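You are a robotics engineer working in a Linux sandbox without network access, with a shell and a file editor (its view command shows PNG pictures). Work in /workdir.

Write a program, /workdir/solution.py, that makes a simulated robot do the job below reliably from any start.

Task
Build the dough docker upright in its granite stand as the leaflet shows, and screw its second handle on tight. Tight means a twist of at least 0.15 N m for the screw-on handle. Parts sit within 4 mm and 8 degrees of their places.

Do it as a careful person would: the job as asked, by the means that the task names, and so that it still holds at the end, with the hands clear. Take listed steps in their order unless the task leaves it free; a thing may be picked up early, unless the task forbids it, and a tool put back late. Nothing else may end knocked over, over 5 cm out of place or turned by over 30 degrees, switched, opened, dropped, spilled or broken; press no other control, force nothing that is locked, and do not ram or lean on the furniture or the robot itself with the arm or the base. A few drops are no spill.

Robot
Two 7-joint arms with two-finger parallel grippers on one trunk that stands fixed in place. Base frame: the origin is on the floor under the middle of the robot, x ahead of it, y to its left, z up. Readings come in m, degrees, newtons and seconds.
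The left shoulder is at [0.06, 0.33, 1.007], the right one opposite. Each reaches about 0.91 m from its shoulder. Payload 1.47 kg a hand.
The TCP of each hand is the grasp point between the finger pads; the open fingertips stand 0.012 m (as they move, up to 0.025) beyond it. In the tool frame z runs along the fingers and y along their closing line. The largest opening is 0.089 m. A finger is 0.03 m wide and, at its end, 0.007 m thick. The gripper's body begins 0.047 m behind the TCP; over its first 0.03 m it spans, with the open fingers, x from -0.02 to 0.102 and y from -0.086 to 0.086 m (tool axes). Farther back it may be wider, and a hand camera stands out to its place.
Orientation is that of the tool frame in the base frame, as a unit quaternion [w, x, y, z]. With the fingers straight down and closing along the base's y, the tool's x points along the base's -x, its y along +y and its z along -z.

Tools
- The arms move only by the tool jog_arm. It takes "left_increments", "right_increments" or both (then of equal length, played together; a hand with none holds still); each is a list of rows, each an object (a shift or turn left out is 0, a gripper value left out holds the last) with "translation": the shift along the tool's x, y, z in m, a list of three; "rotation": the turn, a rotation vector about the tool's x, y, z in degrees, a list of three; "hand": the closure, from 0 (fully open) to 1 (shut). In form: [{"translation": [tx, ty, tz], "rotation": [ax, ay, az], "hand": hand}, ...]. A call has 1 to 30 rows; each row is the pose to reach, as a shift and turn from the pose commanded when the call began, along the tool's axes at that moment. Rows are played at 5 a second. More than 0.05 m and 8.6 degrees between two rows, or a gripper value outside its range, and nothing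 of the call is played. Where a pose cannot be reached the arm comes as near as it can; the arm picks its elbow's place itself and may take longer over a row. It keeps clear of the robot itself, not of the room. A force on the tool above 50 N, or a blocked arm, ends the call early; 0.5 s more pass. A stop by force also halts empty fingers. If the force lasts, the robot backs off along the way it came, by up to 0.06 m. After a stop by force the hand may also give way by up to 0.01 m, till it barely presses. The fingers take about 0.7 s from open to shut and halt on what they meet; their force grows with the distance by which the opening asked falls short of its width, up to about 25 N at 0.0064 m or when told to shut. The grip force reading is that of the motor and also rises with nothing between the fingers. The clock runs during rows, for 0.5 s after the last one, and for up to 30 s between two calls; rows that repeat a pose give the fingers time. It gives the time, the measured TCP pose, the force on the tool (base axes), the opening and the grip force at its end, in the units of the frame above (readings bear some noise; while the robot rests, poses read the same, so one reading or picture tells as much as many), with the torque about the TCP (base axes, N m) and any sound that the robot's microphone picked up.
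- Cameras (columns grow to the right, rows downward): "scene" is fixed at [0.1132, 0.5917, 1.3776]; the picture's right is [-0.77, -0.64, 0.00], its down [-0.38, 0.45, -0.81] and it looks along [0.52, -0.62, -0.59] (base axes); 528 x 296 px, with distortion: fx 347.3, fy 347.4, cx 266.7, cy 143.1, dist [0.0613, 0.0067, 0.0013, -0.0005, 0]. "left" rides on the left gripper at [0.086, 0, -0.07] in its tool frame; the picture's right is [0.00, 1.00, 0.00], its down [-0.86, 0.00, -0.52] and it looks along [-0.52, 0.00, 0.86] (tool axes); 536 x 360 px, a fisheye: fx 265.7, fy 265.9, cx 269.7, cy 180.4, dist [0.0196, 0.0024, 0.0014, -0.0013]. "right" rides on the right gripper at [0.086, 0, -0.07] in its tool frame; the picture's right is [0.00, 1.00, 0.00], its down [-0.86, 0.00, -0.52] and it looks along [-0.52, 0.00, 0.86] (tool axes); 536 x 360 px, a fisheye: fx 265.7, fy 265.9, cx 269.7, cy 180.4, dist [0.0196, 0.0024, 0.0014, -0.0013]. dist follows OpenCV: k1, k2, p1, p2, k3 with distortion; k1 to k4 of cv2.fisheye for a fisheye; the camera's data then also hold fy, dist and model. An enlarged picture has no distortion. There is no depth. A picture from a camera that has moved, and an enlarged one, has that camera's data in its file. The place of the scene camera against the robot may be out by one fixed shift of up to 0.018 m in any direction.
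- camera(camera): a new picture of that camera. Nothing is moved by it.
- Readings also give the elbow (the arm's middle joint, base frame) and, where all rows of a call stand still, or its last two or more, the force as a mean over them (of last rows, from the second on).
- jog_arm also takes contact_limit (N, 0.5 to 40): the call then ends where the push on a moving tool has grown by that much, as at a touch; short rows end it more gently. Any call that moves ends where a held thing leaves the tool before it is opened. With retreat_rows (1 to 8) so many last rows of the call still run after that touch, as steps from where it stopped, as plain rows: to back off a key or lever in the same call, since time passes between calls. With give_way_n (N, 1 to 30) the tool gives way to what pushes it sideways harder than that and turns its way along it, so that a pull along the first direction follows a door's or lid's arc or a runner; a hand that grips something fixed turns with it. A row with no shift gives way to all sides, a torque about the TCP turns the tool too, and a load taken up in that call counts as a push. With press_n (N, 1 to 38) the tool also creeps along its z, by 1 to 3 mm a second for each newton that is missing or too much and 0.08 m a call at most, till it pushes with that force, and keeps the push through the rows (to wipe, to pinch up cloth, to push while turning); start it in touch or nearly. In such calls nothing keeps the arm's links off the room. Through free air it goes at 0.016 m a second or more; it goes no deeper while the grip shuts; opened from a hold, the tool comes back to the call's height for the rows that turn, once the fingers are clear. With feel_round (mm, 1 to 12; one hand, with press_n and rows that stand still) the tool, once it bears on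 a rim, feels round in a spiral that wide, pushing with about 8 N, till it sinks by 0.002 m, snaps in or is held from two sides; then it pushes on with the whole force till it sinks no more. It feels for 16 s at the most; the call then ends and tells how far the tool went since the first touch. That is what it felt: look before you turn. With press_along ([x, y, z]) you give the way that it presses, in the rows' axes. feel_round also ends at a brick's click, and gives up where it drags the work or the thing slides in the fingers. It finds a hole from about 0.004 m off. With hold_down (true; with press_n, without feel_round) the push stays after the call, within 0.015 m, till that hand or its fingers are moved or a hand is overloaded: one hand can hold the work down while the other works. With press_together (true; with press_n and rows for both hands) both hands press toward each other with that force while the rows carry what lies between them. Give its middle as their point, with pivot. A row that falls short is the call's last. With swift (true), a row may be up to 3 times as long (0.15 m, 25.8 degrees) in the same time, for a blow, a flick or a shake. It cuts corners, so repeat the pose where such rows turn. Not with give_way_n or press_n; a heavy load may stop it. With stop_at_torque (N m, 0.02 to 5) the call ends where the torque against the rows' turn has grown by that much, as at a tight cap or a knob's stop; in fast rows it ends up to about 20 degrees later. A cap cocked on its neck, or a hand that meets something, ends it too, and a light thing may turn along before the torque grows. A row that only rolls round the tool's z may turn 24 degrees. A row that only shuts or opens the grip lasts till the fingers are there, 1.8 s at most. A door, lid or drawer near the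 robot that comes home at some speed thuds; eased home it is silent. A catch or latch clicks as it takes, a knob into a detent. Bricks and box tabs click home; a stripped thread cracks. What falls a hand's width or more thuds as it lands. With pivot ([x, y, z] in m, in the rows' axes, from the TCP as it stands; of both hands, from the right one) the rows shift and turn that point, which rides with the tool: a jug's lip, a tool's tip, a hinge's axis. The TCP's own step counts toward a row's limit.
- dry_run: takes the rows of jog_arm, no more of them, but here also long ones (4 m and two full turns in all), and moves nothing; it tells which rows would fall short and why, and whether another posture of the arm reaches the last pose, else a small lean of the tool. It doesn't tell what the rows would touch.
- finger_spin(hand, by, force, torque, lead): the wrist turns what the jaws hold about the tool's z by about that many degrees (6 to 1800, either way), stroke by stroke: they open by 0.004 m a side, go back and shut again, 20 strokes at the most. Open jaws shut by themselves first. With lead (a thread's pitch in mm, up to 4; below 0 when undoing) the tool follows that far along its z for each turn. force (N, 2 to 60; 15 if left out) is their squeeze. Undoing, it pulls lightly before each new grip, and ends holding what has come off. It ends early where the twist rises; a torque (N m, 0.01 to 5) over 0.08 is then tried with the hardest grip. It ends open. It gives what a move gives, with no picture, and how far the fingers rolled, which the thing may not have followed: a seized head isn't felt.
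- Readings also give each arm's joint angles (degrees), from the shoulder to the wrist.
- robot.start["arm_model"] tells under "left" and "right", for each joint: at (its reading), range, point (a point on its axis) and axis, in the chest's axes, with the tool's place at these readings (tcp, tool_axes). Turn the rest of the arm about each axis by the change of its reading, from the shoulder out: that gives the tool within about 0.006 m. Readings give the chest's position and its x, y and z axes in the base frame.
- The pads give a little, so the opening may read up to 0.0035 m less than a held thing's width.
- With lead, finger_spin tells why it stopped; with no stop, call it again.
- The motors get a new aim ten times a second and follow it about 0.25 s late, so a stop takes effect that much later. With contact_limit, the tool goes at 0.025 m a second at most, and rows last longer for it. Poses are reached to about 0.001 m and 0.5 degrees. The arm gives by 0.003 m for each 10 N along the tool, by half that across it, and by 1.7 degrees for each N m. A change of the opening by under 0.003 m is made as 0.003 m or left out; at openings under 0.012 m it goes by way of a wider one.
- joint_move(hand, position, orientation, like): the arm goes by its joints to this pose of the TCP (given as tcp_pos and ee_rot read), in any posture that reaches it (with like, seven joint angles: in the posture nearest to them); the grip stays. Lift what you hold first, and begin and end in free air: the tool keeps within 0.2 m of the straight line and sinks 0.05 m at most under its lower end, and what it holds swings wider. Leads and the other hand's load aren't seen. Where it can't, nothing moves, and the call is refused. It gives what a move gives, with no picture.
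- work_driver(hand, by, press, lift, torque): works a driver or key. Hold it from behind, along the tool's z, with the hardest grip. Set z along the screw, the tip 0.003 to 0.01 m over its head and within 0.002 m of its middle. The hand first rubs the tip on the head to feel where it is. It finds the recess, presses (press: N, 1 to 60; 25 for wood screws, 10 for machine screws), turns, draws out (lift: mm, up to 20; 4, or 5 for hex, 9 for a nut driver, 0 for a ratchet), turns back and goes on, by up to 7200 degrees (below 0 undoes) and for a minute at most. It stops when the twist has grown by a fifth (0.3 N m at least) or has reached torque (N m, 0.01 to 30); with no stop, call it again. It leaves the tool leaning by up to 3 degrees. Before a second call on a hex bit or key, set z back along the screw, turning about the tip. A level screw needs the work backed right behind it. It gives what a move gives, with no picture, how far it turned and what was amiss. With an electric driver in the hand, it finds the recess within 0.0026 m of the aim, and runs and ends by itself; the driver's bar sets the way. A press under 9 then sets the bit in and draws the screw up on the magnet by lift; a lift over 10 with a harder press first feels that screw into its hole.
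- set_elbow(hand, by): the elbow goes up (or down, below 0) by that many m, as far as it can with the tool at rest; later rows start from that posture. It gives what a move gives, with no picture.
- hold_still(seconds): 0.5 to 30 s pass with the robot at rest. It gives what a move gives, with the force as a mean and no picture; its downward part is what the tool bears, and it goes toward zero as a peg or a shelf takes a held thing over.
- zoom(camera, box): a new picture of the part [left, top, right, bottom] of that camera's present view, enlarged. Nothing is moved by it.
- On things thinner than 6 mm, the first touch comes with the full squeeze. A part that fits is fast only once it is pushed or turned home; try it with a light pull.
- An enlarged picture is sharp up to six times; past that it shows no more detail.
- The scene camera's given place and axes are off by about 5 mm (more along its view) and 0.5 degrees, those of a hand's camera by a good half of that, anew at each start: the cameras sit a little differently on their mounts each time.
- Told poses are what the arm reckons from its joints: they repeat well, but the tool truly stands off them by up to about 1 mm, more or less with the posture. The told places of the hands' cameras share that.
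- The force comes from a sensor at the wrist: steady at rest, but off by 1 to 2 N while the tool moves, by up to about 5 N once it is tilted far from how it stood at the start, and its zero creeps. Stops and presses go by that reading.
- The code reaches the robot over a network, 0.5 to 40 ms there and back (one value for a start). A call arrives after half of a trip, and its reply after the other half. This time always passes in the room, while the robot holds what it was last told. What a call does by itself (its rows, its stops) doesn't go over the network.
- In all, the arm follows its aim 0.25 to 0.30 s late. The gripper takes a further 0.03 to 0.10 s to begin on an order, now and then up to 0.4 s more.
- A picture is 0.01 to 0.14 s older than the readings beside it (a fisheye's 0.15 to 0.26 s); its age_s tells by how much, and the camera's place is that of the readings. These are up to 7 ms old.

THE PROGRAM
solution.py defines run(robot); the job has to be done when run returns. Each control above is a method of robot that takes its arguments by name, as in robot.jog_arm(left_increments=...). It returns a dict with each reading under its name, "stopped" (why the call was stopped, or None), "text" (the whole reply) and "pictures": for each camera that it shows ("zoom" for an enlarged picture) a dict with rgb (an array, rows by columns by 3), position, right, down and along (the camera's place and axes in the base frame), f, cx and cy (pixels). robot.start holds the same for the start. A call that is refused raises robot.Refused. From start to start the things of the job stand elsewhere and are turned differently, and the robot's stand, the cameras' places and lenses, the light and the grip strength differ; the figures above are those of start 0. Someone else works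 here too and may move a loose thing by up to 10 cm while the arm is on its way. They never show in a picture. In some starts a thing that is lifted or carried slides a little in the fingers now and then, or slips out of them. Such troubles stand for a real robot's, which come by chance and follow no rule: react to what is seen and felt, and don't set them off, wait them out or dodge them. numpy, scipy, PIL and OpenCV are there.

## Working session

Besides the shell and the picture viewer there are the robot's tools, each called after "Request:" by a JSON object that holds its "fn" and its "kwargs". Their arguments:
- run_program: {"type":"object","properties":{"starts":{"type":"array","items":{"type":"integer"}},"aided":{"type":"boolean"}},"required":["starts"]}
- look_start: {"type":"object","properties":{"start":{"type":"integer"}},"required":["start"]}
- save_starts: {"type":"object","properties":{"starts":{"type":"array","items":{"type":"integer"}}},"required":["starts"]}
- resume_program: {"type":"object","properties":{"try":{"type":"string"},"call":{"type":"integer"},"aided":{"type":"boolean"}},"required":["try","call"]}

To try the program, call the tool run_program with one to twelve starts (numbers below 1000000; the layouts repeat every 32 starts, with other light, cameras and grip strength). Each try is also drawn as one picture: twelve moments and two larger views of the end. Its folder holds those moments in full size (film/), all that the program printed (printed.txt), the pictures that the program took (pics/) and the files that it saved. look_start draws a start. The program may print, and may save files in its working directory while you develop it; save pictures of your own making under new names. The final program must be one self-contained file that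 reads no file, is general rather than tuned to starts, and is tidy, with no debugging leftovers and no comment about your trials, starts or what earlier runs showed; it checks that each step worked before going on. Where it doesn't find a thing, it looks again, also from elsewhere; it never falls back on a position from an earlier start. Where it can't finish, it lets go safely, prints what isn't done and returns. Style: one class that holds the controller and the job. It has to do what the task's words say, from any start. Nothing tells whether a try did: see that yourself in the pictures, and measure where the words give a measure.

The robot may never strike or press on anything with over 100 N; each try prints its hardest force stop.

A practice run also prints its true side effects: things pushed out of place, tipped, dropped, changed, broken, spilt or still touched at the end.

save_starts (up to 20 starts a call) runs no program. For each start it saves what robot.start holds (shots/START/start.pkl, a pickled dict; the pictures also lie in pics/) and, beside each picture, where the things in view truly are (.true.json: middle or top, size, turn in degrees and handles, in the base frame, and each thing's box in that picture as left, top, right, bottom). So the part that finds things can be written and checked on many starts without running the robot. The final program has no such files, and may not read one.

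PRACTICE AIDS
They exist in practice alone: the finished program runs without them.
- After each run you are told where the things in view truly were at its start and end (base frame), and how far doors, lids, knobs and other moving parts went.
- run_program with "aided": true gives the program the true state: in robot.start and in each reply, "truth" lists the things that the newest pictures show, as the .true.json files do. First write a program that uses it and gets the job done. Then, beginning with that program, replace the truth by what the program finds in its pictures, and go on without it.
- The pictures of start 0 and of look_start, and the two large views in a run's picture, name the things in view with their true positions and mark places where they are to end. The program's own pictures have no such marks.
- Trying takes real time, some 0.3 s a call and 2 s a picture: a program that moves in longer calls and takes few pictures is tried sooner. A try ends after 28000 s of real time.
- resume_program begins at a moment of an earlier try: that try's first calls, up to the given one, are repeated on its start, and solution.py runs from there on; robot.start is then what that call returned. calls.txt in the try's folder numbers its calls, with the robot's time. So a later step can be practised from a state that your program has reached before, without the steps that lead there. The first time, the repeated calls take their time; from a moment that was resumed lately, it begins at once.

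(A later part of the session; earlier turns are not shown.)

View /workdir/runs/018_start6/film.png

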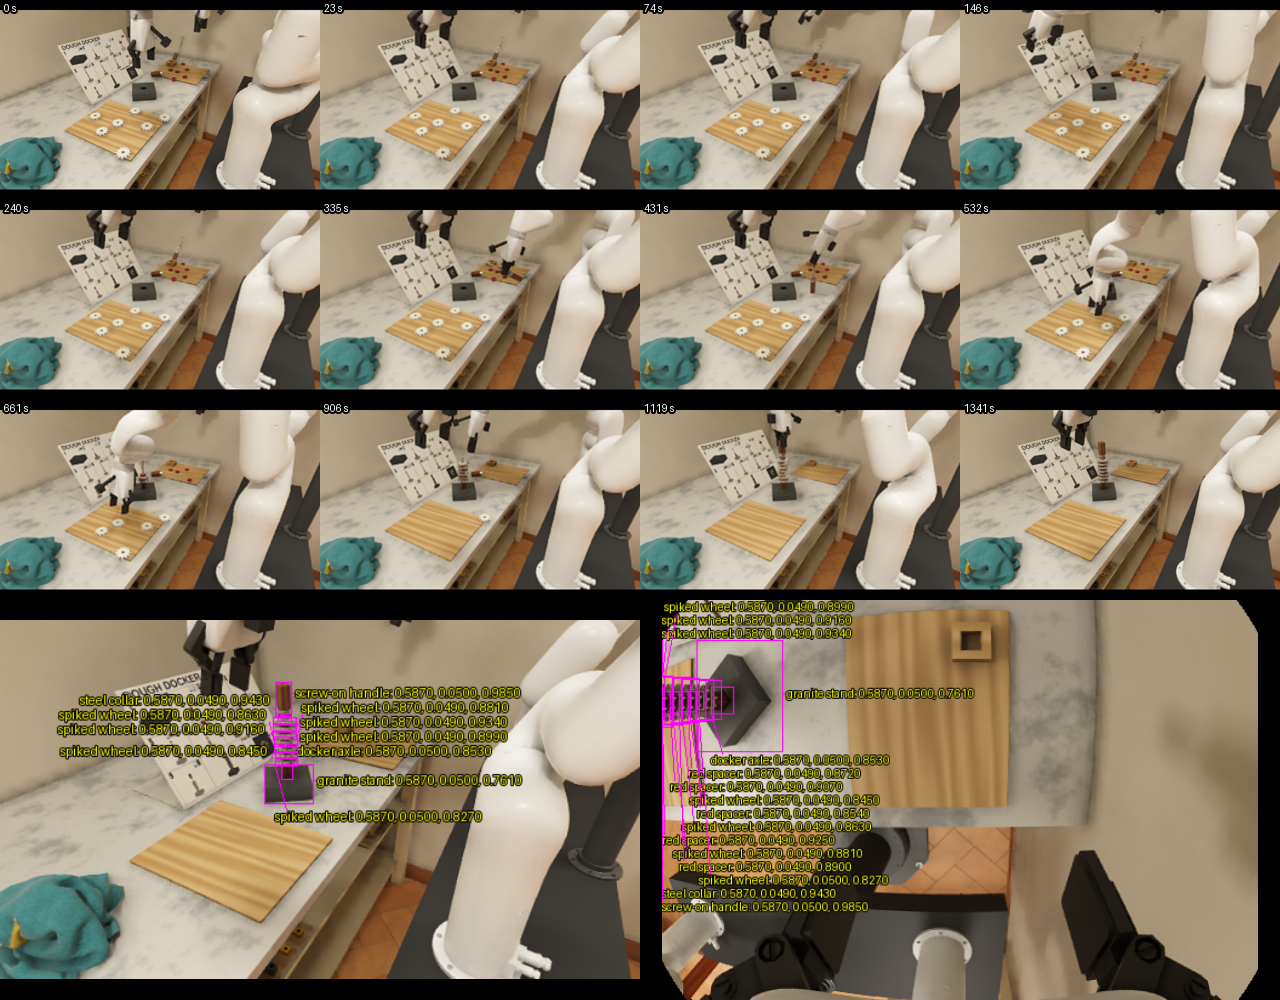

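```bash
cd /workdir && sed -n 1,330p runs/018_start6/log.txt | grep -v "hold_still\|camera \(left\|right\)\|scene_in \(red\|spiked\|board\|wall\|leaf\|steel\)" | cut -c1-210
```

```text
1 jog_arm l {'n': 4} t 1.4 [0.47, 0.2059, 1.0999] q [35, -10, -16, 105, -3, 84, -161] w 0.0888 F [0.1, 0.1, -0.4] Tz 0.0 
2 joint_move l {'like': [-6.61, -26.35, -0.0, 121.55, 1.82, 69.89, -7.03]} t 5.3 [0.4598, 0.3694, 1.1199] q [-4, -26, -2, 122, 1, 70, -6] w 0.0888 F [0.0, -0.6, 0.4] Tz 0.03 
4 zoom left {'box': [120, 215, 200, 320]}
5 zoom left {'box': [340, 215, 420, 320]}
    best_fit open fingers [ 0.0034  0.     -0.0025] sup 0.83 tilt 0.2 hd -0.0 
  > calibrate [-0.1384  1.3441  3.9975] [-0.1415  0.1039  0.086 ] cpu 0.4
6 jog_arm r {'n': 2} t 7.7 [0.4031, -0.2251, 1.1] q [78, -35, -43, 116, -23, 91, -140] w 0.0888 F [0.1, 0.1, 0.0] Tz -0.01 
7 joint_move r {'like': [-6.65, -26.4, -0.0, 121.6, 1.82, 69.91, -7.02]} t 11.1 [0.4603, -0.37, 1.1204] q [-6, -26, 0, 122, 2, 70, -7] w 0.0888 F [0.1, 1.0, 0.8] Tz -0.04 
9 zoom right {'box': [120, 215, 200, 320]}
10 zoom right {'box': [340, 215, 420, 320]}
    best_fit open fingers [ 0.0002 -0.0008 -0.0007] sup 0.88 tilt 0.1 hd -0.1 
  > calibrate [ 0.946  -0.3489  0.7862] [-0.0979 -0.0269  0.1395] cpu 0.4
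  > persist ======== built 0 setbacks 0 cameras cpu 0.9
11 joint_move r {'like': [-4.2, -15.13, 0.0, 123.55, 1.29, 56.63, -4.74]} t 13.8 [0.5196, -0.3595, 1.0499] q [-6, -15, 1, 124, 2, 57, -5] w 0.0888 F [0.1, 0.6, 0.9] Tz -0.02 
14 joint_move r {'like': [2.04, 4.63, -0.0, 112.31, -2.51, 28.11, 3.9]} t 16.2 [0.6808, -0.3098, 1.0494] q [-3, 5, 5, 112, -3, 28, 4] w 0.0888 F [0.4, 1.5, 1.9] Tz -0.13 
17 joint_move r {'like': [22.81, 2.83, 0.0, 109.0, 1.34, 43.2, -2.94]} t 19.4 [0.6004, -0.1009, 1.0503] q [7, 3, 16, 109, 0, 44, -2] w 0.0888 F [-0.2, 1.1, 0.7] Tz -0.07 
20 joint_move r {'like': [-6.65, -26.4, -0.0, 121.6, 1.82, 69.91, -7.02]} t 22.7 [0.4599, -0.3691, 1.12] q [-6, -26, 0, 122, 2, 70, -7] w 0.0888 F [0.2, 0.8, 0.5] Tz -0.03 
21 joint_move l {'like': [-4.16, -15.08, 0.0, 123.49, 1.29, 56.62, -4.75]} t 23.9 [0.5197, 0.3595, 1.05] q [-4, -15, 0, 124, 1, 57, -5] w 0.0888 F [-0.1, -0.4, 0.6] Tz 0.02 
24 joint_move l {'like': [2.08, 4.68, -0.0, 112.24, -2.5, 28.11, 3.89]} t 27.2 [0.6792, 0.3102, 1.0502] q [-1, 4, 3, 112, -3, 28, 4] w 0.0888 F [-0.4, -1.4, 0.4] Tz 0.12 
27 joint_move l {'like': [22.84, 2.88, 0.0, 108.93, 1.35, 43.21, -2.96]} t 29.6 [0.5993, 0.0997, 1.0513] q [9, 3, 14, 109, 0, 43, -2] w 0.0888 F [-0.3, -0.5, 0.6] Tz 0.04 
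    scene_in wooden holder [ 0.6384 -0.3855  0.7631] sup 0.62 tilt 0.0 hd 0.7 
    scene_in granite stand [0.5866 0.05   0.761 ] sup 0.79 tilt 0.0 hd 36.7 ERR [-0.4  0.   0. ] T0 Y127.0
    scene_in axle [ 0.6608 -0.5306  0.8127] sup 0.43 tilt 56.5 hd -81.9 ERR [ 4.8 -8.6 -8.3] T46 Y-85.0
    scene_in screw-on handle [ 0.6399 -0.1784  0.7585] sup 0.68 tilt 97.3 hd -103.7 
    cpu scene_in 28.6
30 joint_move l {'like': [-6.61, -26.35, -0.0, 121.55, 1.82, 69.89, -7.03]} t 62.1 [0.46, 0.369, 1.1193] q [-6, -26, 0, 122, 2, 70, -7] w 0.0888 F [0.0, -0.6, 0.2] Tz 0.03 
31 joint_move r {'like': [-12.95, 36.23, -0.0, 60.51, -0.0, 83.26, -72.93]} t 65.4 [0.6842, -0.4731, 1.0025] q [-14, 36, 1, 61, -1, 83, -73] w 0.0888 F [0.1, -0.2, -0.2] Tz 0.02 
33 zoom right {'box': [164, 64, 381, 281]}
    best_fit axle [ 0.6577 -0.5248  0.8165] sup 0.27 tilt 52.3 hd -98.4 ERR [ 1.7 -2.8 -4.5] T46 Y-85.0
    settled axle [ 0.6576 -0.525   0.8158] sup 0.27 tilt 51.7 hd -99.5 ERR [ 1.6 -3.  -5.2] T46 Y-85.0
PRINT axle: it isn't where it was seen
34 jog_arm r {'n': 3} t 67.8 [0.6852, -0.4735, 1.0619] q [-14, 42, 1, 41, -1, 97, -73] w 0.0888 F [0.3, -0.2, -0.6] Tz 0.01 
35 joint_move r {'like': [-1.56, -14.94, 0.0, 123.38, 0.47, 56.57, -1.75]} t 70.9 [0.5211, -0.341, 1.0507] q [-3, -15, 1, 124, 1, 56, -2] w 0.0888 F [0.3, 0.9, 0.7] Tz -0.03 
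38 joint_move r {'like': [0.02, 2.89, -0.0, 114.44, -0.06, 27.68, 0.08]} t 73.9 [0.6706, -0.3296, 1.0499] q [-2, 3, 2, 114, 0, 28, 0] w 0.0888 F [0.2, 1.3, 1.3] Tz -0.09 
41 joint_move r {'like': [21.8, 5.25, -0.0, 106.06, 1.94, 43.75, -4.28]} t 77.5 [0.6154, -0.1038, 1.05] q [20, 5, 2, 106, 2, 43, -4] w 0.0888 F [-0.2, 1.4, 0.6] Tz -0.08 
44 joint_move r {'like': [-6.65, -26.4, -0.0, 121.6, 1.82, 69.91, -7.02]} t 80.5 [0.4596, -0.3707, 1.1191] q [-6, -27, 0, 122, 2, 69, -7] w 0.0888 F [-0.1, 0.6, 0.5] Tz -0.01 
45 joint_move l {'like': [-6.39, -19.2, -0.0, 127.17, 1.97, 57.12, -7.27]} t 82.9 [0.4975, 0.3736, 1.0505] q [-6, -19, 0, 127, 2, 57, -7] w 0.0888 F [-0.4, -0.5, 0.4] Tz 0.02 
48 joint_move l {'like': [-0.15, 1.15, 0.0, 116.48, 0.22, 27.36, -0.34]} t 85.8 [0.661, 0.3318, 1.0497] q [-4, 1, 4, 116, 0, 28, -1] w 0.0888 F [-0.8, -0.8, 0.5] Tz 0.06 
51 joint_move l {'like': [20.39, 1.05, 0.0, 111.07, 2.87, 42.98, -6.3]} t 89.5 [0.5996, 0.1255, 1.0505] q [7, 1, 14, 111, 2, 43, -6] w 0.0888 F [-0.6, -0.3, 0.3] Tz 0.04 
    scene_in wooden holder [ 0.6383 -0.3857  0.763 ] sup 0.66 tilt 0.1 hd -0.6 
    scene_in granite stand [0.5867 0.05   0.761 ] sup 0.80 tilt 0.0 hd 36.7 ERR [-0.3  0.   0. ] T0 Y127.0
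    scene_in axle [ 0.6548 -0.5103  0.8361] sup 0.46 tilt 34.6 hd -84.0 ERR [-1.2 11.7 15.1] T46 Y-85.0
    scene_in screw-on handle [ 0.6404 -0.1786  0.7597] sup 0.66 tilt 95.7 hd -110.7 
    cpu scene_in 28.7
54 joint_move l {'like': [-6.61, -26.35, -0.0, 121.55, 1.82, 69.89, -7.03]} t 122.2 [0.4609, 0.3681, 1.1205] q [-6, -26, -1, 122, 1, 70, -7] w 0.0888 F [-0.3, -0.7, 0.2] Tz 0.03 
55 joint_move r {'like': [-14.67, 15.79, -0.0, 91.48, -4.62, 58.33, 17.28]} t 125.1 [0.6521, -0.4983, 1.0286] q [-12, 16, -3, 92, -4, 58, 17] w 0.0888 F [0.5, 0.2, 0.8] Tz 0.0 
57 zoom right {'box': [203, 72, 375, 244]}
    best_fit axle [ 0.657  -0.5169  0.8327] sup 0.31 tilt 34.9 hd -83.1 ERR [ 1.   5.1 11.7] T46 Y-85.0
    settled axle [ 0.6573 -0.5169  0.8344] sup 0.30 tilt 34.7 hd -83.2 ERR [ 1.3  5.1 13.4] T46 Y-85.0
PRINT axle: it isn't where it was seen
58 jog_arm r {'n': 3} t 127.5 [0.638, -0.4905, 1.0858] q [-11, 12, -3, 87, -4, 66, 17] w 0.0888 F [0.6, 0.5, 0.5] Tz -0.02 
59 joint_move r {'like': [-5.09, -19.53, -0.0, 127.48, 1.56, 57.13, -5.74]} t 130.3 [0.4971, -0.3649, 1.0504] q [-6, -20, 1, 127, 2, 57, -6] w 0.0888 F [0.2, 0.6, 0.7] Tz -0.01 
62 joint_move r {'like': [3.36, 3.38, -0.0, 113.8, -4.14, 27.94, 6.43]} t 134.0 [0.6721, -0.2977, 1.0501] q [-3, 3, 6, 114, -5, 28, 7] w 0.0888 F [0.1, 1.6, 1.6] Tz -0.12 
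65 joint_move r {'like': [25.32, 0.27, -0.0, 112.01, -0.22, 42.73, 0.47]} t 137.5 [0.5793, -0.0861, 1.0501] q [8, 0, 17, 112, 0, 42, 0] w 0.0888 F [-0.2, 1.0, 0.5] Tz -0.04 
68 joint_move r {'like': [-6.65, -26.4, -0.0, 121.6, 1.82, 69.91, -7.02]} t 140.5 [0.4606, -0.3716, 1.1204] q [-6, -26, -1, 122, 1, 70, -7] w 0.0888 F [0.5, 0.9, 0.7] Tz -0.02 
69 joint_move l {'like': [-1.13, -16.11, 0.0, 124.45, 0.35, 56.65, -1.3]} t 143.0 [0.5161, 0.3382, 1.0499] q [-1, -16, 0, 124, 0, 56, -2] w 0.0888 F [-0.1, -0.6, 0.2] Tz 0.03 
72 joint_move l {'like': [4.05, 7.7, -0.0, 108.43, -4.76, 29.01, 7.47]} t 145.9 [0.6948, 0.2897, 1.0501] q [1, 8, 4, 108, -5, 30, 8] w 0.0888 F [-0.3, -1.0, 0.2] Tz 0.08 
75 joint_move l {'like': [20.59, -0.4, 0.0, 112.74, 2.75, 42.75, -6.04]} t 149.3 [0.5926, 0.1262, 1.05] q [8, 0, 13, 113, 3, 42, -6] w 0.0888 F [-0.5, -0.2, 0.0] Tz 0.03 
    scene_in wooden holder [ 0.6379 -0.386   0.7634] sup 0.62 tilt 0.1 hd -0.3 
    scene_in granite stand [0.5867 0.0494 0.761 ] sup 0.80 tilt 0.0 hd 36.7 ERR [-0.3 -0.6 -0. ] T0 Y127.0
    scene_in axle [ 0.6584 -0.5208  0.8264] sup 0.45 tilt 46.0 hd -85.5 ERR [2.4 1.2 5.4] T46 Y-85.0
    scene_in screw-on handle [ 0.6402 -0.1794  0.7594] sup 0.69 tilt 97.6 hd -100.6 
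    cpu scene_in 28.4
78 joint_move l {'like': [-6.61, -26.35, -0.0, 121.55, 1.82, 69.89, -7.03]} t 181.7 [0.46, 0.3697, 1.1205] q [-5, -26, -1, 122, 1, 70, -6] w 0.0888 F [0.3, -0.4, -0.2] Tz 0.03 
79 joint_move r {'like': [-12.19, 28.19, -0.0, 71.24, -0.0, 80.58, -102.16]} t 184.7 [0.6585, -0.46, 1.0146] q [-13, 28, 1, 71, 0, 81, -102] w 0.0888 F [0.0, 0.0, -0.1] Tz 0.01 
81 zoom right {'box': [150, 60, 384, 294]}
    best_fit axle [ 0.6587 -0.5222  0.8221] sup 0.34 tilt 50.3 hd -91.8 ERR [ 2.7 -0.2  1.1] T46 Y-85.0
    settled axle [ 0.6584 -0.521   0.8253] sup 0.36 tilt 50.4 hd -90.9 ERR [2.4 1.  4.3] T46 Y-85.0
PRINT axle: it isn't where it was seen
82 jog_arm r {'n': 3} t 187.9 [0.6577, -0.4589, 1.0739] q [-13, 31, 1, 57, 0, 92, -102] w 0.0888 F [0.1, -0.2, -0.3] Tz 0.0 
83 joint_move r {'like': [-8.0, -13.38, 0.0, 121.88, 2.46, 56.67, -9.06]} t 191.0 [0.5259, -0.3885, 1.0498] q [-6, -13, -2, 122, 2, 57, -9] w 0.0888 F [0.5, 0.6, 0.5] Tz -0.01 
86 joint_move r {'like': [2.03, -0.97, 0.0, 118.92, -2.59, 27.09, 3.98]} t 193.9 [0.6503, -0.311, 1.0494] q [-3, -1, 5, 118, -2, 28, 4] w 0.0888 F [0.1, 1.6, 1.2] Tz -0.11 
89 joint_move r {'like': [22.25, -2.58, 0.0, 115.24, 1.7, 42.39, -3.73]} t 196.7 [0.5759, -0.1146, 1.0497] q [8, -2, 14, 115, 3, 42, -4] w 0.0888 F [0.0, 1.4, 0.5] Tz -0.06 
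92 joint_move r {'like': [-6.65, -26.4, -0.0, 121.6, 1.82, 69.91, -7.02]} t 199.7 [0.4599, -0.3704, 1.1198] q [-5, -26, -1, 122, 1, 70, -7] w 0.0888 F [0.4, 0.8, 0.4] Tz -0.01 
93 joint_move l {'like': [-3.06, -11.21, 0.0, 119.81, 0.96, 56.42, -3.51]} t 201.3 [0.5407, 0.3527, 1.0503] q [-4, -11, 1, 120, 1, 57, -4] w 0.0888 F [-0.3, -0.4, 0.3] Tz 0.02 
96 joint_move l {'like': [0.83, 2.13, -0.0, 115.33, -1.0, 27.54, 1.55]} t 204.2 [0.6672, 0.322, 1.0507] q [-2, 2, 3, 115, -1, 28, 2] w 0.0888 F [-0.5, -0.8, 0.8] Tz 0.07 
99 joint_move l {'like': [22.02, 1.57, 0.0, 110.47, 1.86, 42.99, -4.08]} t 207.7 [0.597, 0.1113, 1.0504] q [9, 1, 13, 111, 1, 43, -4] w 0.0888 F [-0.2, -0.1, 0.1] Tz 0.03 
    scene_in wooden holder [ 0.6386 -0.3856  0.7634] sup 0.68 tilt 0.1 hd 1.0 
    scene_in granite stand [0.5862 0.0496 0.761 ] sup 0.78 tilt 0.0 hd 36.7 ERR [-0.8 -0.4  0. ] T0 Y127.0
    scene_in axle [ 0.6579 -0.5212  0.8246] sup 0.48 tilt 47.5 hd -83.1 ERR [1.9 0.8 3.6] T46 Y-85.0
    scene_in axle [ 0.7061 -0.15    0.7543] sup 0.35 tilt 91.4 hd -85.2 ERR [ 50.1 372.  -66.7] T46 Y-85.0
    scene_in screw-on handle [ 0.6558 -0.4709  0.7793] sup 0.52 tilt 13.3 hd 2.3 
    scene_in screw-on handle [ 0.6435 -0.1865  0.761 ] sup 0.42 tilt 99.0 hd -150.1 
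    cpu scene_in 29.2
102 joint_move l {'like': [-6.61, -26.35, -0.0, 121.55, 1.82, 69.89, -7.03]} t 240.0 [0.461, 0.3725, 1.1206] q [-5, -26, -2, 122, 1, 70, -6] w 0.0888 F [0.0, -0.4, 0.1] Tz 0.04 
103 joint_move r {'like': [14.16, 25.04, 0.0, 89.65, 5.21, 50.98, -18.59]} t 243.2 [0.6878, -0.1581, 0.9586] q [13, 25, 1, 89, 4, 51, -18] w 0.0888 F [0.0, 0.9, 0.1] Tz -0.01 
105 zoom right {'box': [148, 25, 384, 261]}
    best_fit axle [ 0.7029 -0.1569  0.7545] sup 0.27 tilt 91.4 hd -76.2 ERR [ 46.9 365.1 -66.5] T46 Y-85.0
    settled axle [ 0.703  -0.1568  0.7547] sup 0.26 tilt 91.6 hd -76.9 ERR [ 47.  365.2 -66.3] T46 Y-85.0
PRINT axle: it isn't where it was seen
106 jog_arm r {'n': 2} t 245.3 [0.6737, -0.1664, 1.0161] q [13, 20, 1, 87, 4, 58, -18] w 0.0888 F [0.2, 0.8, -0.2] Tz 0.01 
107 joint_move r {'like': [-2.49, -12.87, 0.0, 121.42, 0.76, 56.47, -2.8]} t 248.3 [0.5334, -0.3472, 1.0496] q [-2, -12, 0, 121, 1, 57, -3] w 0.0888 F [0.3, 0.8, 0.7] Tz -0.01 
110 joint_move r {'like': [0.93, 8.33, -0.0, 107.7, -1.13, 28.99, 1.76]} t 251.4 [0.7009, -0.3197, 1.0498] q [-1, 9, 2, 107, -2, 29, 2] w 0.0888 F [0.3, 1.6, 1.6] Tz -0.12 
113 joint_move r {'like': [20.04, 1.47, 0.0, 110.57, 3.05, 43.08, -6.71]} t 255.1 [0.6031, -0.1267, 1.0496] q [8, 1, 12, 111, 3, 43, -7] w 0.0888 F [0.0, 1.5, 0.5] Tz -0.07 
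116 joint_move r {'like': [-6.65, -26.4, -0.0, 121.6, 1.82, 69.91, -7.02]} t 258.2 [0.4606, -0.3713, 1.1206] q [-6, -26, 0, 122, 2, 69, -7] w 0.0888 F [0.6, 1.0, 0.7] Tz -0.03 
117 joint_move l {'like': [-8.04, -13.74, 0.0, 122.21, 2.49, 56.68, -9.15]} t 260.8 [0.5234, 0.3885, 1.0496] q [-5, -14, -3, 122, 1, 57, -8] w 0.0888 F [0.3, -0.7, -0.2] Tz 0.04 
120 joint_move l {'like': [3.95, 4.66, -0.0, 112.22, -4.76, 28.25, 7.41]} t 263.7 [0.6787, 0.2915, 1.0502] q [0, 5, 4, 112, -5, 29, 8] w 0.0888 F [-0.2, -1.0, -0.3] Tz 0.1 
123 joint_move l {'like': [23.56, -2.28, 0.0, 114.9, 0.92, 42.38, -2.01]} t 266.5 [0.5715, 0.1045, 1.0497] q [10, -3, 14, 115, 2, 42, -3] w 0.0888 F [-0.2, -0.5, -0.4] Tz 0.05 
    scene_in wooden holder [ 0.6389 -0.3856  0.763 ] sup 0.64 tilt 0.0 hd -0.1 
    scene_in granite stand [0.5869 0.0497 0.761 ] sup 0.77 tilt 0.0 hd 36.7 ERR [-0.1 -0.3  0. ] T0 Y127.0
    scene_in axle [ 0.6587 -0.5232  0.8205] sup 0.48 tilt 48.8 hd -82.4 ERR [ 2.7 -1.2 -0.5] T46 Y-85.0
    scene_in axle [ 0.6599 -0.5614  0.7644] sup 0.44 tilt 86.8 hd -149.2 ERR [  3.9 -39.4 -56.6] T46 Y-85.0
    scene_in screw-on handle [ 0.64   -0.1788  0.758 ] sup 0.67 tilt 97.8 hd -118.2 
    scene_in screw-on handle [ 0.5815 -0.4263  0.7539] sup 0.41 tilt 78.0 hd 74.5 
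    cpu scene_in 28.5
126 joint_move l {'like': [-6.61, -26.35, -0.0, 121.55, 1.82, 69.89, -7.03]} t 298.5 [0.4591, 0.3703, 1.1201] q [-6, -27, 0, 122, 2, 70, -7] w 0.0888 F [-0.1, -1.2, -0.5] Tz 0.07 
127 joint_move r {'like': [11.52, 31.24, -0.0, 83.12, -49.16, 82.8, 115.88]} t 303.1 [0.6582, -0.3894, 0.976] q [11, 31, 1, 83, -49, 83, 116] w 0.0888 F [0.6, -0.9, 1.1] Tz -0.05 
129 zoom right {'box': [151, 22, 385, 256]}
    best_fit axle [ 0.6566 -0.5222  0.8215] sup 0.46 tilt 46.0 hd -89.0 ERR [ 0.6 -0.2  0.5] T46 Y-85.0
    settled axle [ 0.6566 -0.522   0.8221] sup 0.45 tilt 46.3 hd -89.7 ERR [ 0.6 -0.   1.1] T46 Y-85.0
  > plan_pick axle w 0.01 right cost 1.90 tilt 75 at [-0.0085  0.      0.1073] cpu 1.7
130 joint_move r {'like': [-5.95, 31.52, 0.0, 91.6, -33.93, 58.97, 100.54]} t 307.7 [0.6563, -0.4878, 0.8824] q [-6, 31, 0, 92, -34, 59, 100] w 0.0888 F [0.9, -0.1, 0.5] Tz -0.05 
132 zoom right {'box': [118, 0, 416, 297]}
    best_fit axle [ 0.656  -0.5227  0.8215] sup 0.56 tilt 46.2 hd -86.8 ERR [-0.  -0.7  0.5] T46 Y-85.0
    settled axle [ 0.656  -0.5229  0.8223] sup 0.58 tilt 46.2 hd -85.8 ERR [ 0.  -0.9  1.3] T46 Y-85.0
133 jog_arm r {'n': 1, 'hand': 0.59} t 310.1 [0.6568, -0.4889, 0.8822] q [-6, 31, 0, 92, -34, 59, 100] w 0.0355 F [0.7, -0.5, 0.7] Tz -0.03 
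134 jog_arm r {'n': 2} t 311.0 [0.6539, -0.5042, 0.8561] q [-7, 31, -2, 97, -36, 50, 103] w 0.0355 F [0.6, -0.6, 1.0] Tz -0.02 
135 jog_arm r {'contact_limit': 5, 'n': 8} t 313.2 [0.6547, -0.5185, 0.8296] q [-7, 34, -3, 97, -37, 47, 104] w 0.0355 F [0.8, -0.4, 1.0] Tz -0.05 
136 jog_arm r {'n': 1, 'hand': 1.0} t 314.4 [0.6558, -0.5186, 0.8299] q [-7, 34, -3, 97, -37, 47, 104] w 0.0096 F [0.9, -0.7, 1.1] Tz -0.06 
137 jog_arm r {'n': 2} t 315.4 [0.6541, -0.5087, 0.8891] q [-7, 29, -2, 96, -34, 53, 100] w 0.0096 F [0.6, -0.4, -0.8] Tz -0.03 
  > plan_delivery final True cost 0.04 place [0.5869 0.0497 0.748 ] q [ 35.  35.   0. 137.  -2. -66.   0.] cpu 0.2
138 joint_move r {'like': [45.0, -15.65, -0.0, 118.01, -0.01, 62.65, 0.03]} t 319.6 [0.3849, -0.005, 1.087] q [41, -16, 4, 118, 1, 63, 0] w 0.0096 F [-0.1, 0.6, -1.4] Tz -0.01 
139 joint_move r {'like': [34.83, 34.51, 0.0, 136.76, -2.01, -66.26, 0.32]} t 322.9 [0.5439, 0.0173, 0.9011] q [34, 34, 0, 137, -2, -66, 0] w 0.0096 F [-1.0, 2.6, -0.8] Tz -0.37 
141 zoom right {'box': [89, 0, 449, 360]}
    in_fingers axle [0.5522 0.0233 0.8946] sup 0.41 tilt 7.8 hd 36.3 ERR [ 1.2  1.3 -4.4] T0 Y36.0
    level_fit granite stand [0.5859 0.0497 0.761 ] sup 0.00 tilt 0.0 hd 36.7 ERR [-1.1 -0.3  0. ] T0 Y127.0
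PRINT axle: it can't be lined up with its place
142 jog_arm r {'n': 2} t 325.0 [0.5438, 0.0175, 0.9614] q [34, 23, 1, 140, -2, -58, 0] w 0.0096 F [-1.2, 2.6, -1.0] Tz -0.39 
  > plan_delivery final True cost 0.46 place [0.5869 0.0497 0.748 ] q [ 34.  41.   0. 134.  -3. -77.   0.] cpu 0.2
143 joint_move r {'like': [34.47, 40.5, 0.0, 134.22, -2.81, -77.22, 0.24]} t 327.7 [0.5416, 0.0163, 0.9056] q [34, 40, 1, 134, -2, -77, -1] w 0.0096 F [-1.0, 2.6, -0.7] Tz -0.36 
145 zoom right {'box': [90, 0, 450, 360]}
    in_fingers axle [0.551  0.0231 0.899 ] sup 0.36 tilt 0.3 hd 36.7 ERR [ 2.   2.1 -4. ] T8 Y37.0
    level_fit granite stand [0.5889 0.0509 0.761 ] sup 0.36 tilt 0.0 hd 37.0 ERR [1.9 0.9 0. ] T0 Y127.0
PRINT axle: it can't be lined up with its place
146 jog_arm r {'n': 3} t 330.1 [0.5417, 0.0159, 0.9644] q [33, 29, 1, 138, -2, -70, 0] w 0.0096 F [-1.2, 2.3, -1.0] Tz -0.37 
  > plan_delivery final False cost 1.93 place [ 0.4596 -0.0363  0.74  ] q [ 64.  43.  -0.  91. -60. 108. 141.] cpu 0.7
147 joint_move r {'like': [45.0, -6.28, 0.0, 139.55, -0.02, 31.75, 0.03]} t 334.8 [0.3844, -0.0053, 0.907] q [42, -6, 3, 140, 1, 32, 0] w 0.0096 F [-0.1, 0.6, -1.5] Tz 0.0 
148 joint_move REFUSED joint_move was refused: it found no way there; nothing moved
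PRINT axle: joint_move was refused: it found no way there; nothing moved
149 jog_arm r {'n': 2} t 335.8 [0.3849, -0.0047, 0.9672] q [42, -12, 3, 134, 1, 42, -1] w 0.0096 F [0.3, 0.8, -1.9] Tz 0.0 
  > plan_delivery final False cost 1.93 place [ 0.4596 -0.0363  0.74  ] q [ 64.  43.  -0.  91. -60. 108. 141.] cpu 0.7
150 joint_move r {'like': [64.26, 43.42, -0.0, 91.0, -59.67, 107.9, 141.13]} t 342.2 [0.4544, -0.0262, 0.9088] q [65, 43, -1, 91, -59, 107, 141] w 0.0096 F [0.4, 0.4, 1.0] Tz -0.06 
152 zoom right {'box': [87, 0, 447, 360]}
    in_fingers axle [ 0.4598 -0.0363  0.9029] sup 0.35 tilt 0.3 hd -59.8 ERR [ 0.8 -2.3 -3.1] T8 Y-60.0
153 jog_arm r {'n': 1} t 344.2 [0.4543, -0.0265, 0.9087] q [65, 43, -1, 91, -59, 107, 141] w 0.0096 F [0.4, 0.4, 1.1] Tz -0.06 
154 jog_arm r {'contact_limit': 2.5, 'n': 16} t 348.3 [0.4542, -0.0264, 0.8484] q [65, 51, -1, 89, -58, 104, 145] w 0.0096 F [0.4, 0.3, 2.5] Tz -0.07 STOP stopped in row 16 (right hand): the force on the tool c
155 jog_arm r {'n': 1, 'hand': 0.59} t 349.3 [0.4542, -0.0263, 0.8483] q [65, 51, -1, 89, -58, 104, 145] w 0.0355 F [0.5, 0.4, 2.6] Tz -0.07 
156 jog_arm r {'n': 3} t 350.5 [0.4237, 0.0249, 0.8567] q [69, 56, 0, 78, -56, 111, 142] w 0.0355 F [0.1, 0.3, 2.4] Tz -0.02 
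157 jog_arm r {'n': 1, 'hand': 0.0} t 351.7 [0.4234, 0.0251, 0.8565] q [70, 56, 0, 78, -56, 111, 142] w 0.0883 F [0.3, 0.2, 2.4] Tz -0.03 
158 joint_move r {'like': [45.0, -15.65, -0.0, 118.01, -0.01, 62.65, 0.03]} t 356.0 [0.3853, -0.0051, 1.0868] q [44, -16, 1, 118, 0, 62, 0] w 0.0883 F [0.2, 0.8, 0.1] Tz 0.0 
159 joint_move r {'like': [-5.36, -9.17, 0.0, 117.75, 1.65, 56.49, -6.07]} t 358.5 [0.5505, -0.3698, 1.05] q [-5, -9, 0, 118, 1, 56, -6] w 0.0883 F [0.5, 0.9, 0.4] Tz -0.02 
162 joint_move r {'like': [2.21, 5.47, -0.0, 111.28, -2.7, 28.31, 4.2]} t 361.5 [0.685, -0.3071, 1.0502] q [-1, 6, 4, 111, -4, 29, 5] w 0.0883 F [0.5, 1.5, 0.9] Tz -0.1 
165 joint_move r {'like': [24.55, 6.66, -0.0, 104.33, 0.26, 44.02, -0.57]} t 365.2 [0.6125, -0.0789, 1.0502] q [23, 7, 2, 104, 0, 44, -1] w 0.0883 F [0.2, 1.5, 0.4] Tz -0.07 
168 joint_move r {'like': [-6.65, -26.4, -0.0, 121.6, 1.82, 69.91, -7.02]} t 368.3 [0.4602, -0.3725, 1.12] q [-6, -26, -1, 122, 2, 70, -7] w 0.0883 F [0.2, 0.7, 0.6] Tz -0.02 
169 joint_move l {'like': [-0.64, -16.05, 0.0, 124.4, 0.21, 56.64, -0.76]} t 370.0 [0.516, 0.3345, 1.0496] q [-1, -16, 0, 124, 0, 57, -1] w 0.0888 F [0.2, -1.4, -0.5] Tz 0.07 
172 joint_move l {'like': [0.05, 2.35, -0.0, 115.07, -0.04, 27.57, 0.06]} t 373.2 [0.6675, 0.3303, 1.0497] q [-1, 2, 1, 115, 0, 28, 0] w 0.0888 F [-0.2, -1.4, -0.5] Tz 0.14 
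```

```bash
cd /workdir && cat tools/lk.py && python tools/lk.py 18 33 57 81 129 132 141 145 152 2>&1 | tail; ls runs/018_start6 | head -20
```

```text
from off import *
SH={s.name:s for s in (WHEEL,SPACER,COLLAR,HANDLE,AXLE,STAND,HOLDER,BOARD,LEAFLET,WALL,FINGERS)}
def rundir(n,s=None): return sorted(glob.glob(f'/workdir/runs/{int(n):03d}_start{s if s is not None else "*"}'))[0]
def looks(d):
    L=pickle.load(open(d+'/looks.pkl','rb'))
    nums=[int(l.split()[0]) for l in open(d+'/log.txt') if len(l.split())>1 and l.split()[1] in('zoom','camera') and 'REFUSED' not in l]
    fs=[f for f in sorted(glob.glob(d+'/pics/*.png'),key=lambda f:int(f.split('/')[-1].split('_')[0])) if not f.split('/')[-1].startswith('000_')]
    m=dict(zip(nums[::-1],fs[::-1])) if len(fs)>=len(nums) else dict(zip(nums,fs))
    for l in L:
        for v in l['views']: v['file']=m.get(v['number'])
        l['n']=l['views'][-1]['number']
    return L
def vw(l): return [view_of(load(v['file']),v['pose'],v['hiding']) for v in l['views']]
def things(l): return [Record(shape=SH[n],pose=p,support=s) for n,p,s in l['found']]
if __name__=='__main__':
    d=rundir(sys.argv[1]); L=looks(d); want=[int(a) for a in sys.argv[2:] if a.isdigit()]; names=[a for a in sys.argv[2:] if not a.isdigit()]
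    ims=[]
    for n in sorted({l['n'] for l in L}):
        ls=[l for l in L if l['n']==n]
        if want and n not in want: continue
        if names and not any(a in l['kind']+l['found'][0][0] for l in ls for a in names if l['kind']!='scene_in' or a=='scene'): continue
        if any(l['kind']=='settled' for l in ls): ls=[l for l in ls if l['kind']=='settled']
        for v in vw(ls[0]):
            im=draw(v,[t for l in ls for t in things(l)],gamma=0.8); cv2.putText(im,f"{n} "+' '.join('%.2f'%t.support for l in ls for t in things(l)[:2]),(5,25),0,0.8,(0,255,255),2); ims.append(im)
    k=len(ims); tile(ims,min(k,3) if k<=6 else 4 if k<=12 else 5,size=None if k<=6 else 400 if k<=12 else 320)
calls.txt
clock.txt
film
film.png
log.txt
looks.pkl
pics
printed.txt
solution.py
```

```bash
cd /workdir && sed -i "s|d=rundir(sys.argv\[1\]);|d=rundir(*sys.argv[1].split('.'));|" tools/lk.py && python tools/lk.py 18.6 33 57 81 129 132 141 && cp out/m.png out/m1.png && python tools/lk.py 18.6 141 145 152; cat tools/off.py
```

```text
import os; os.environ['OMP_NUM_THREADS']='1'; os.environ['OPENBLAS_NUM_THREADS']='1'
import sys,pickle,json,glob,time
for _f in sorted(glob.glob('/workdir/src/[a-y]_*.py')): exec(compile(open(_f).read(),_f,'exec'),globals())
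cv2.setNumThreads(1)
np.set_printoptions(suppress=True,linewidth=200)
def draw(view,things,sc=1,gamma=1):
    im=cv2.resize(np.clip(255*(view.rgb/255)**gamma*(0.6+0.4*view.clear[...,None]),0,255).astype(np.uint8)[...,::-1],None,fx=sc,fy=sc,interpolation=cv2.INTER_CUBIC).copy()
    for t in things:
        for u in drawn_edges(view,t.shape,t.pose)[1]:
            if np.abs(u).max()<2000: cv2.circle(im,tuple(int(round(16*((a+0.5)*sc-0.5))) for a in u),14,(0,255,0),-1,shift=4)
    return im
def tile(ims,cols,out='/workdir/out/m.png',size=None):
    if size: ims=[cv2.resize(i,(size,int(size*i.shape[0]/i.shape[1])),interpolation=cv2.INTER_AREA) for i in ims]
    h=max(i.shape[0] for i in ims); w=max(i.shape[1] for i in ims); rows=(len(ims)+cols-1)//cols
    M=np.zeros((rows*h,cols*w,3),np.uint8)
    for k,i in enumerate(ims):
        r,c=divmod(k,cols); M[r*h:r*h+i.shape[0],c*w:c*w+i.shape[1]]=i
    cv2.imwrite(out,M)
def truth(s):
    seen={}
    for f in glob.glob(f'/workdir/shots/{s%32}/pics/*.true.json'):
        for t in json.load(open(f))['things']: seen[(t['name'],tuple(t['centre']))]=t
    return list(seen.values())
def load(png):
    j=json.load(open(png.replace('.png','.json'))); j['rgb']=cv2.imread(png)[...,::-1].copy(); return j
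```

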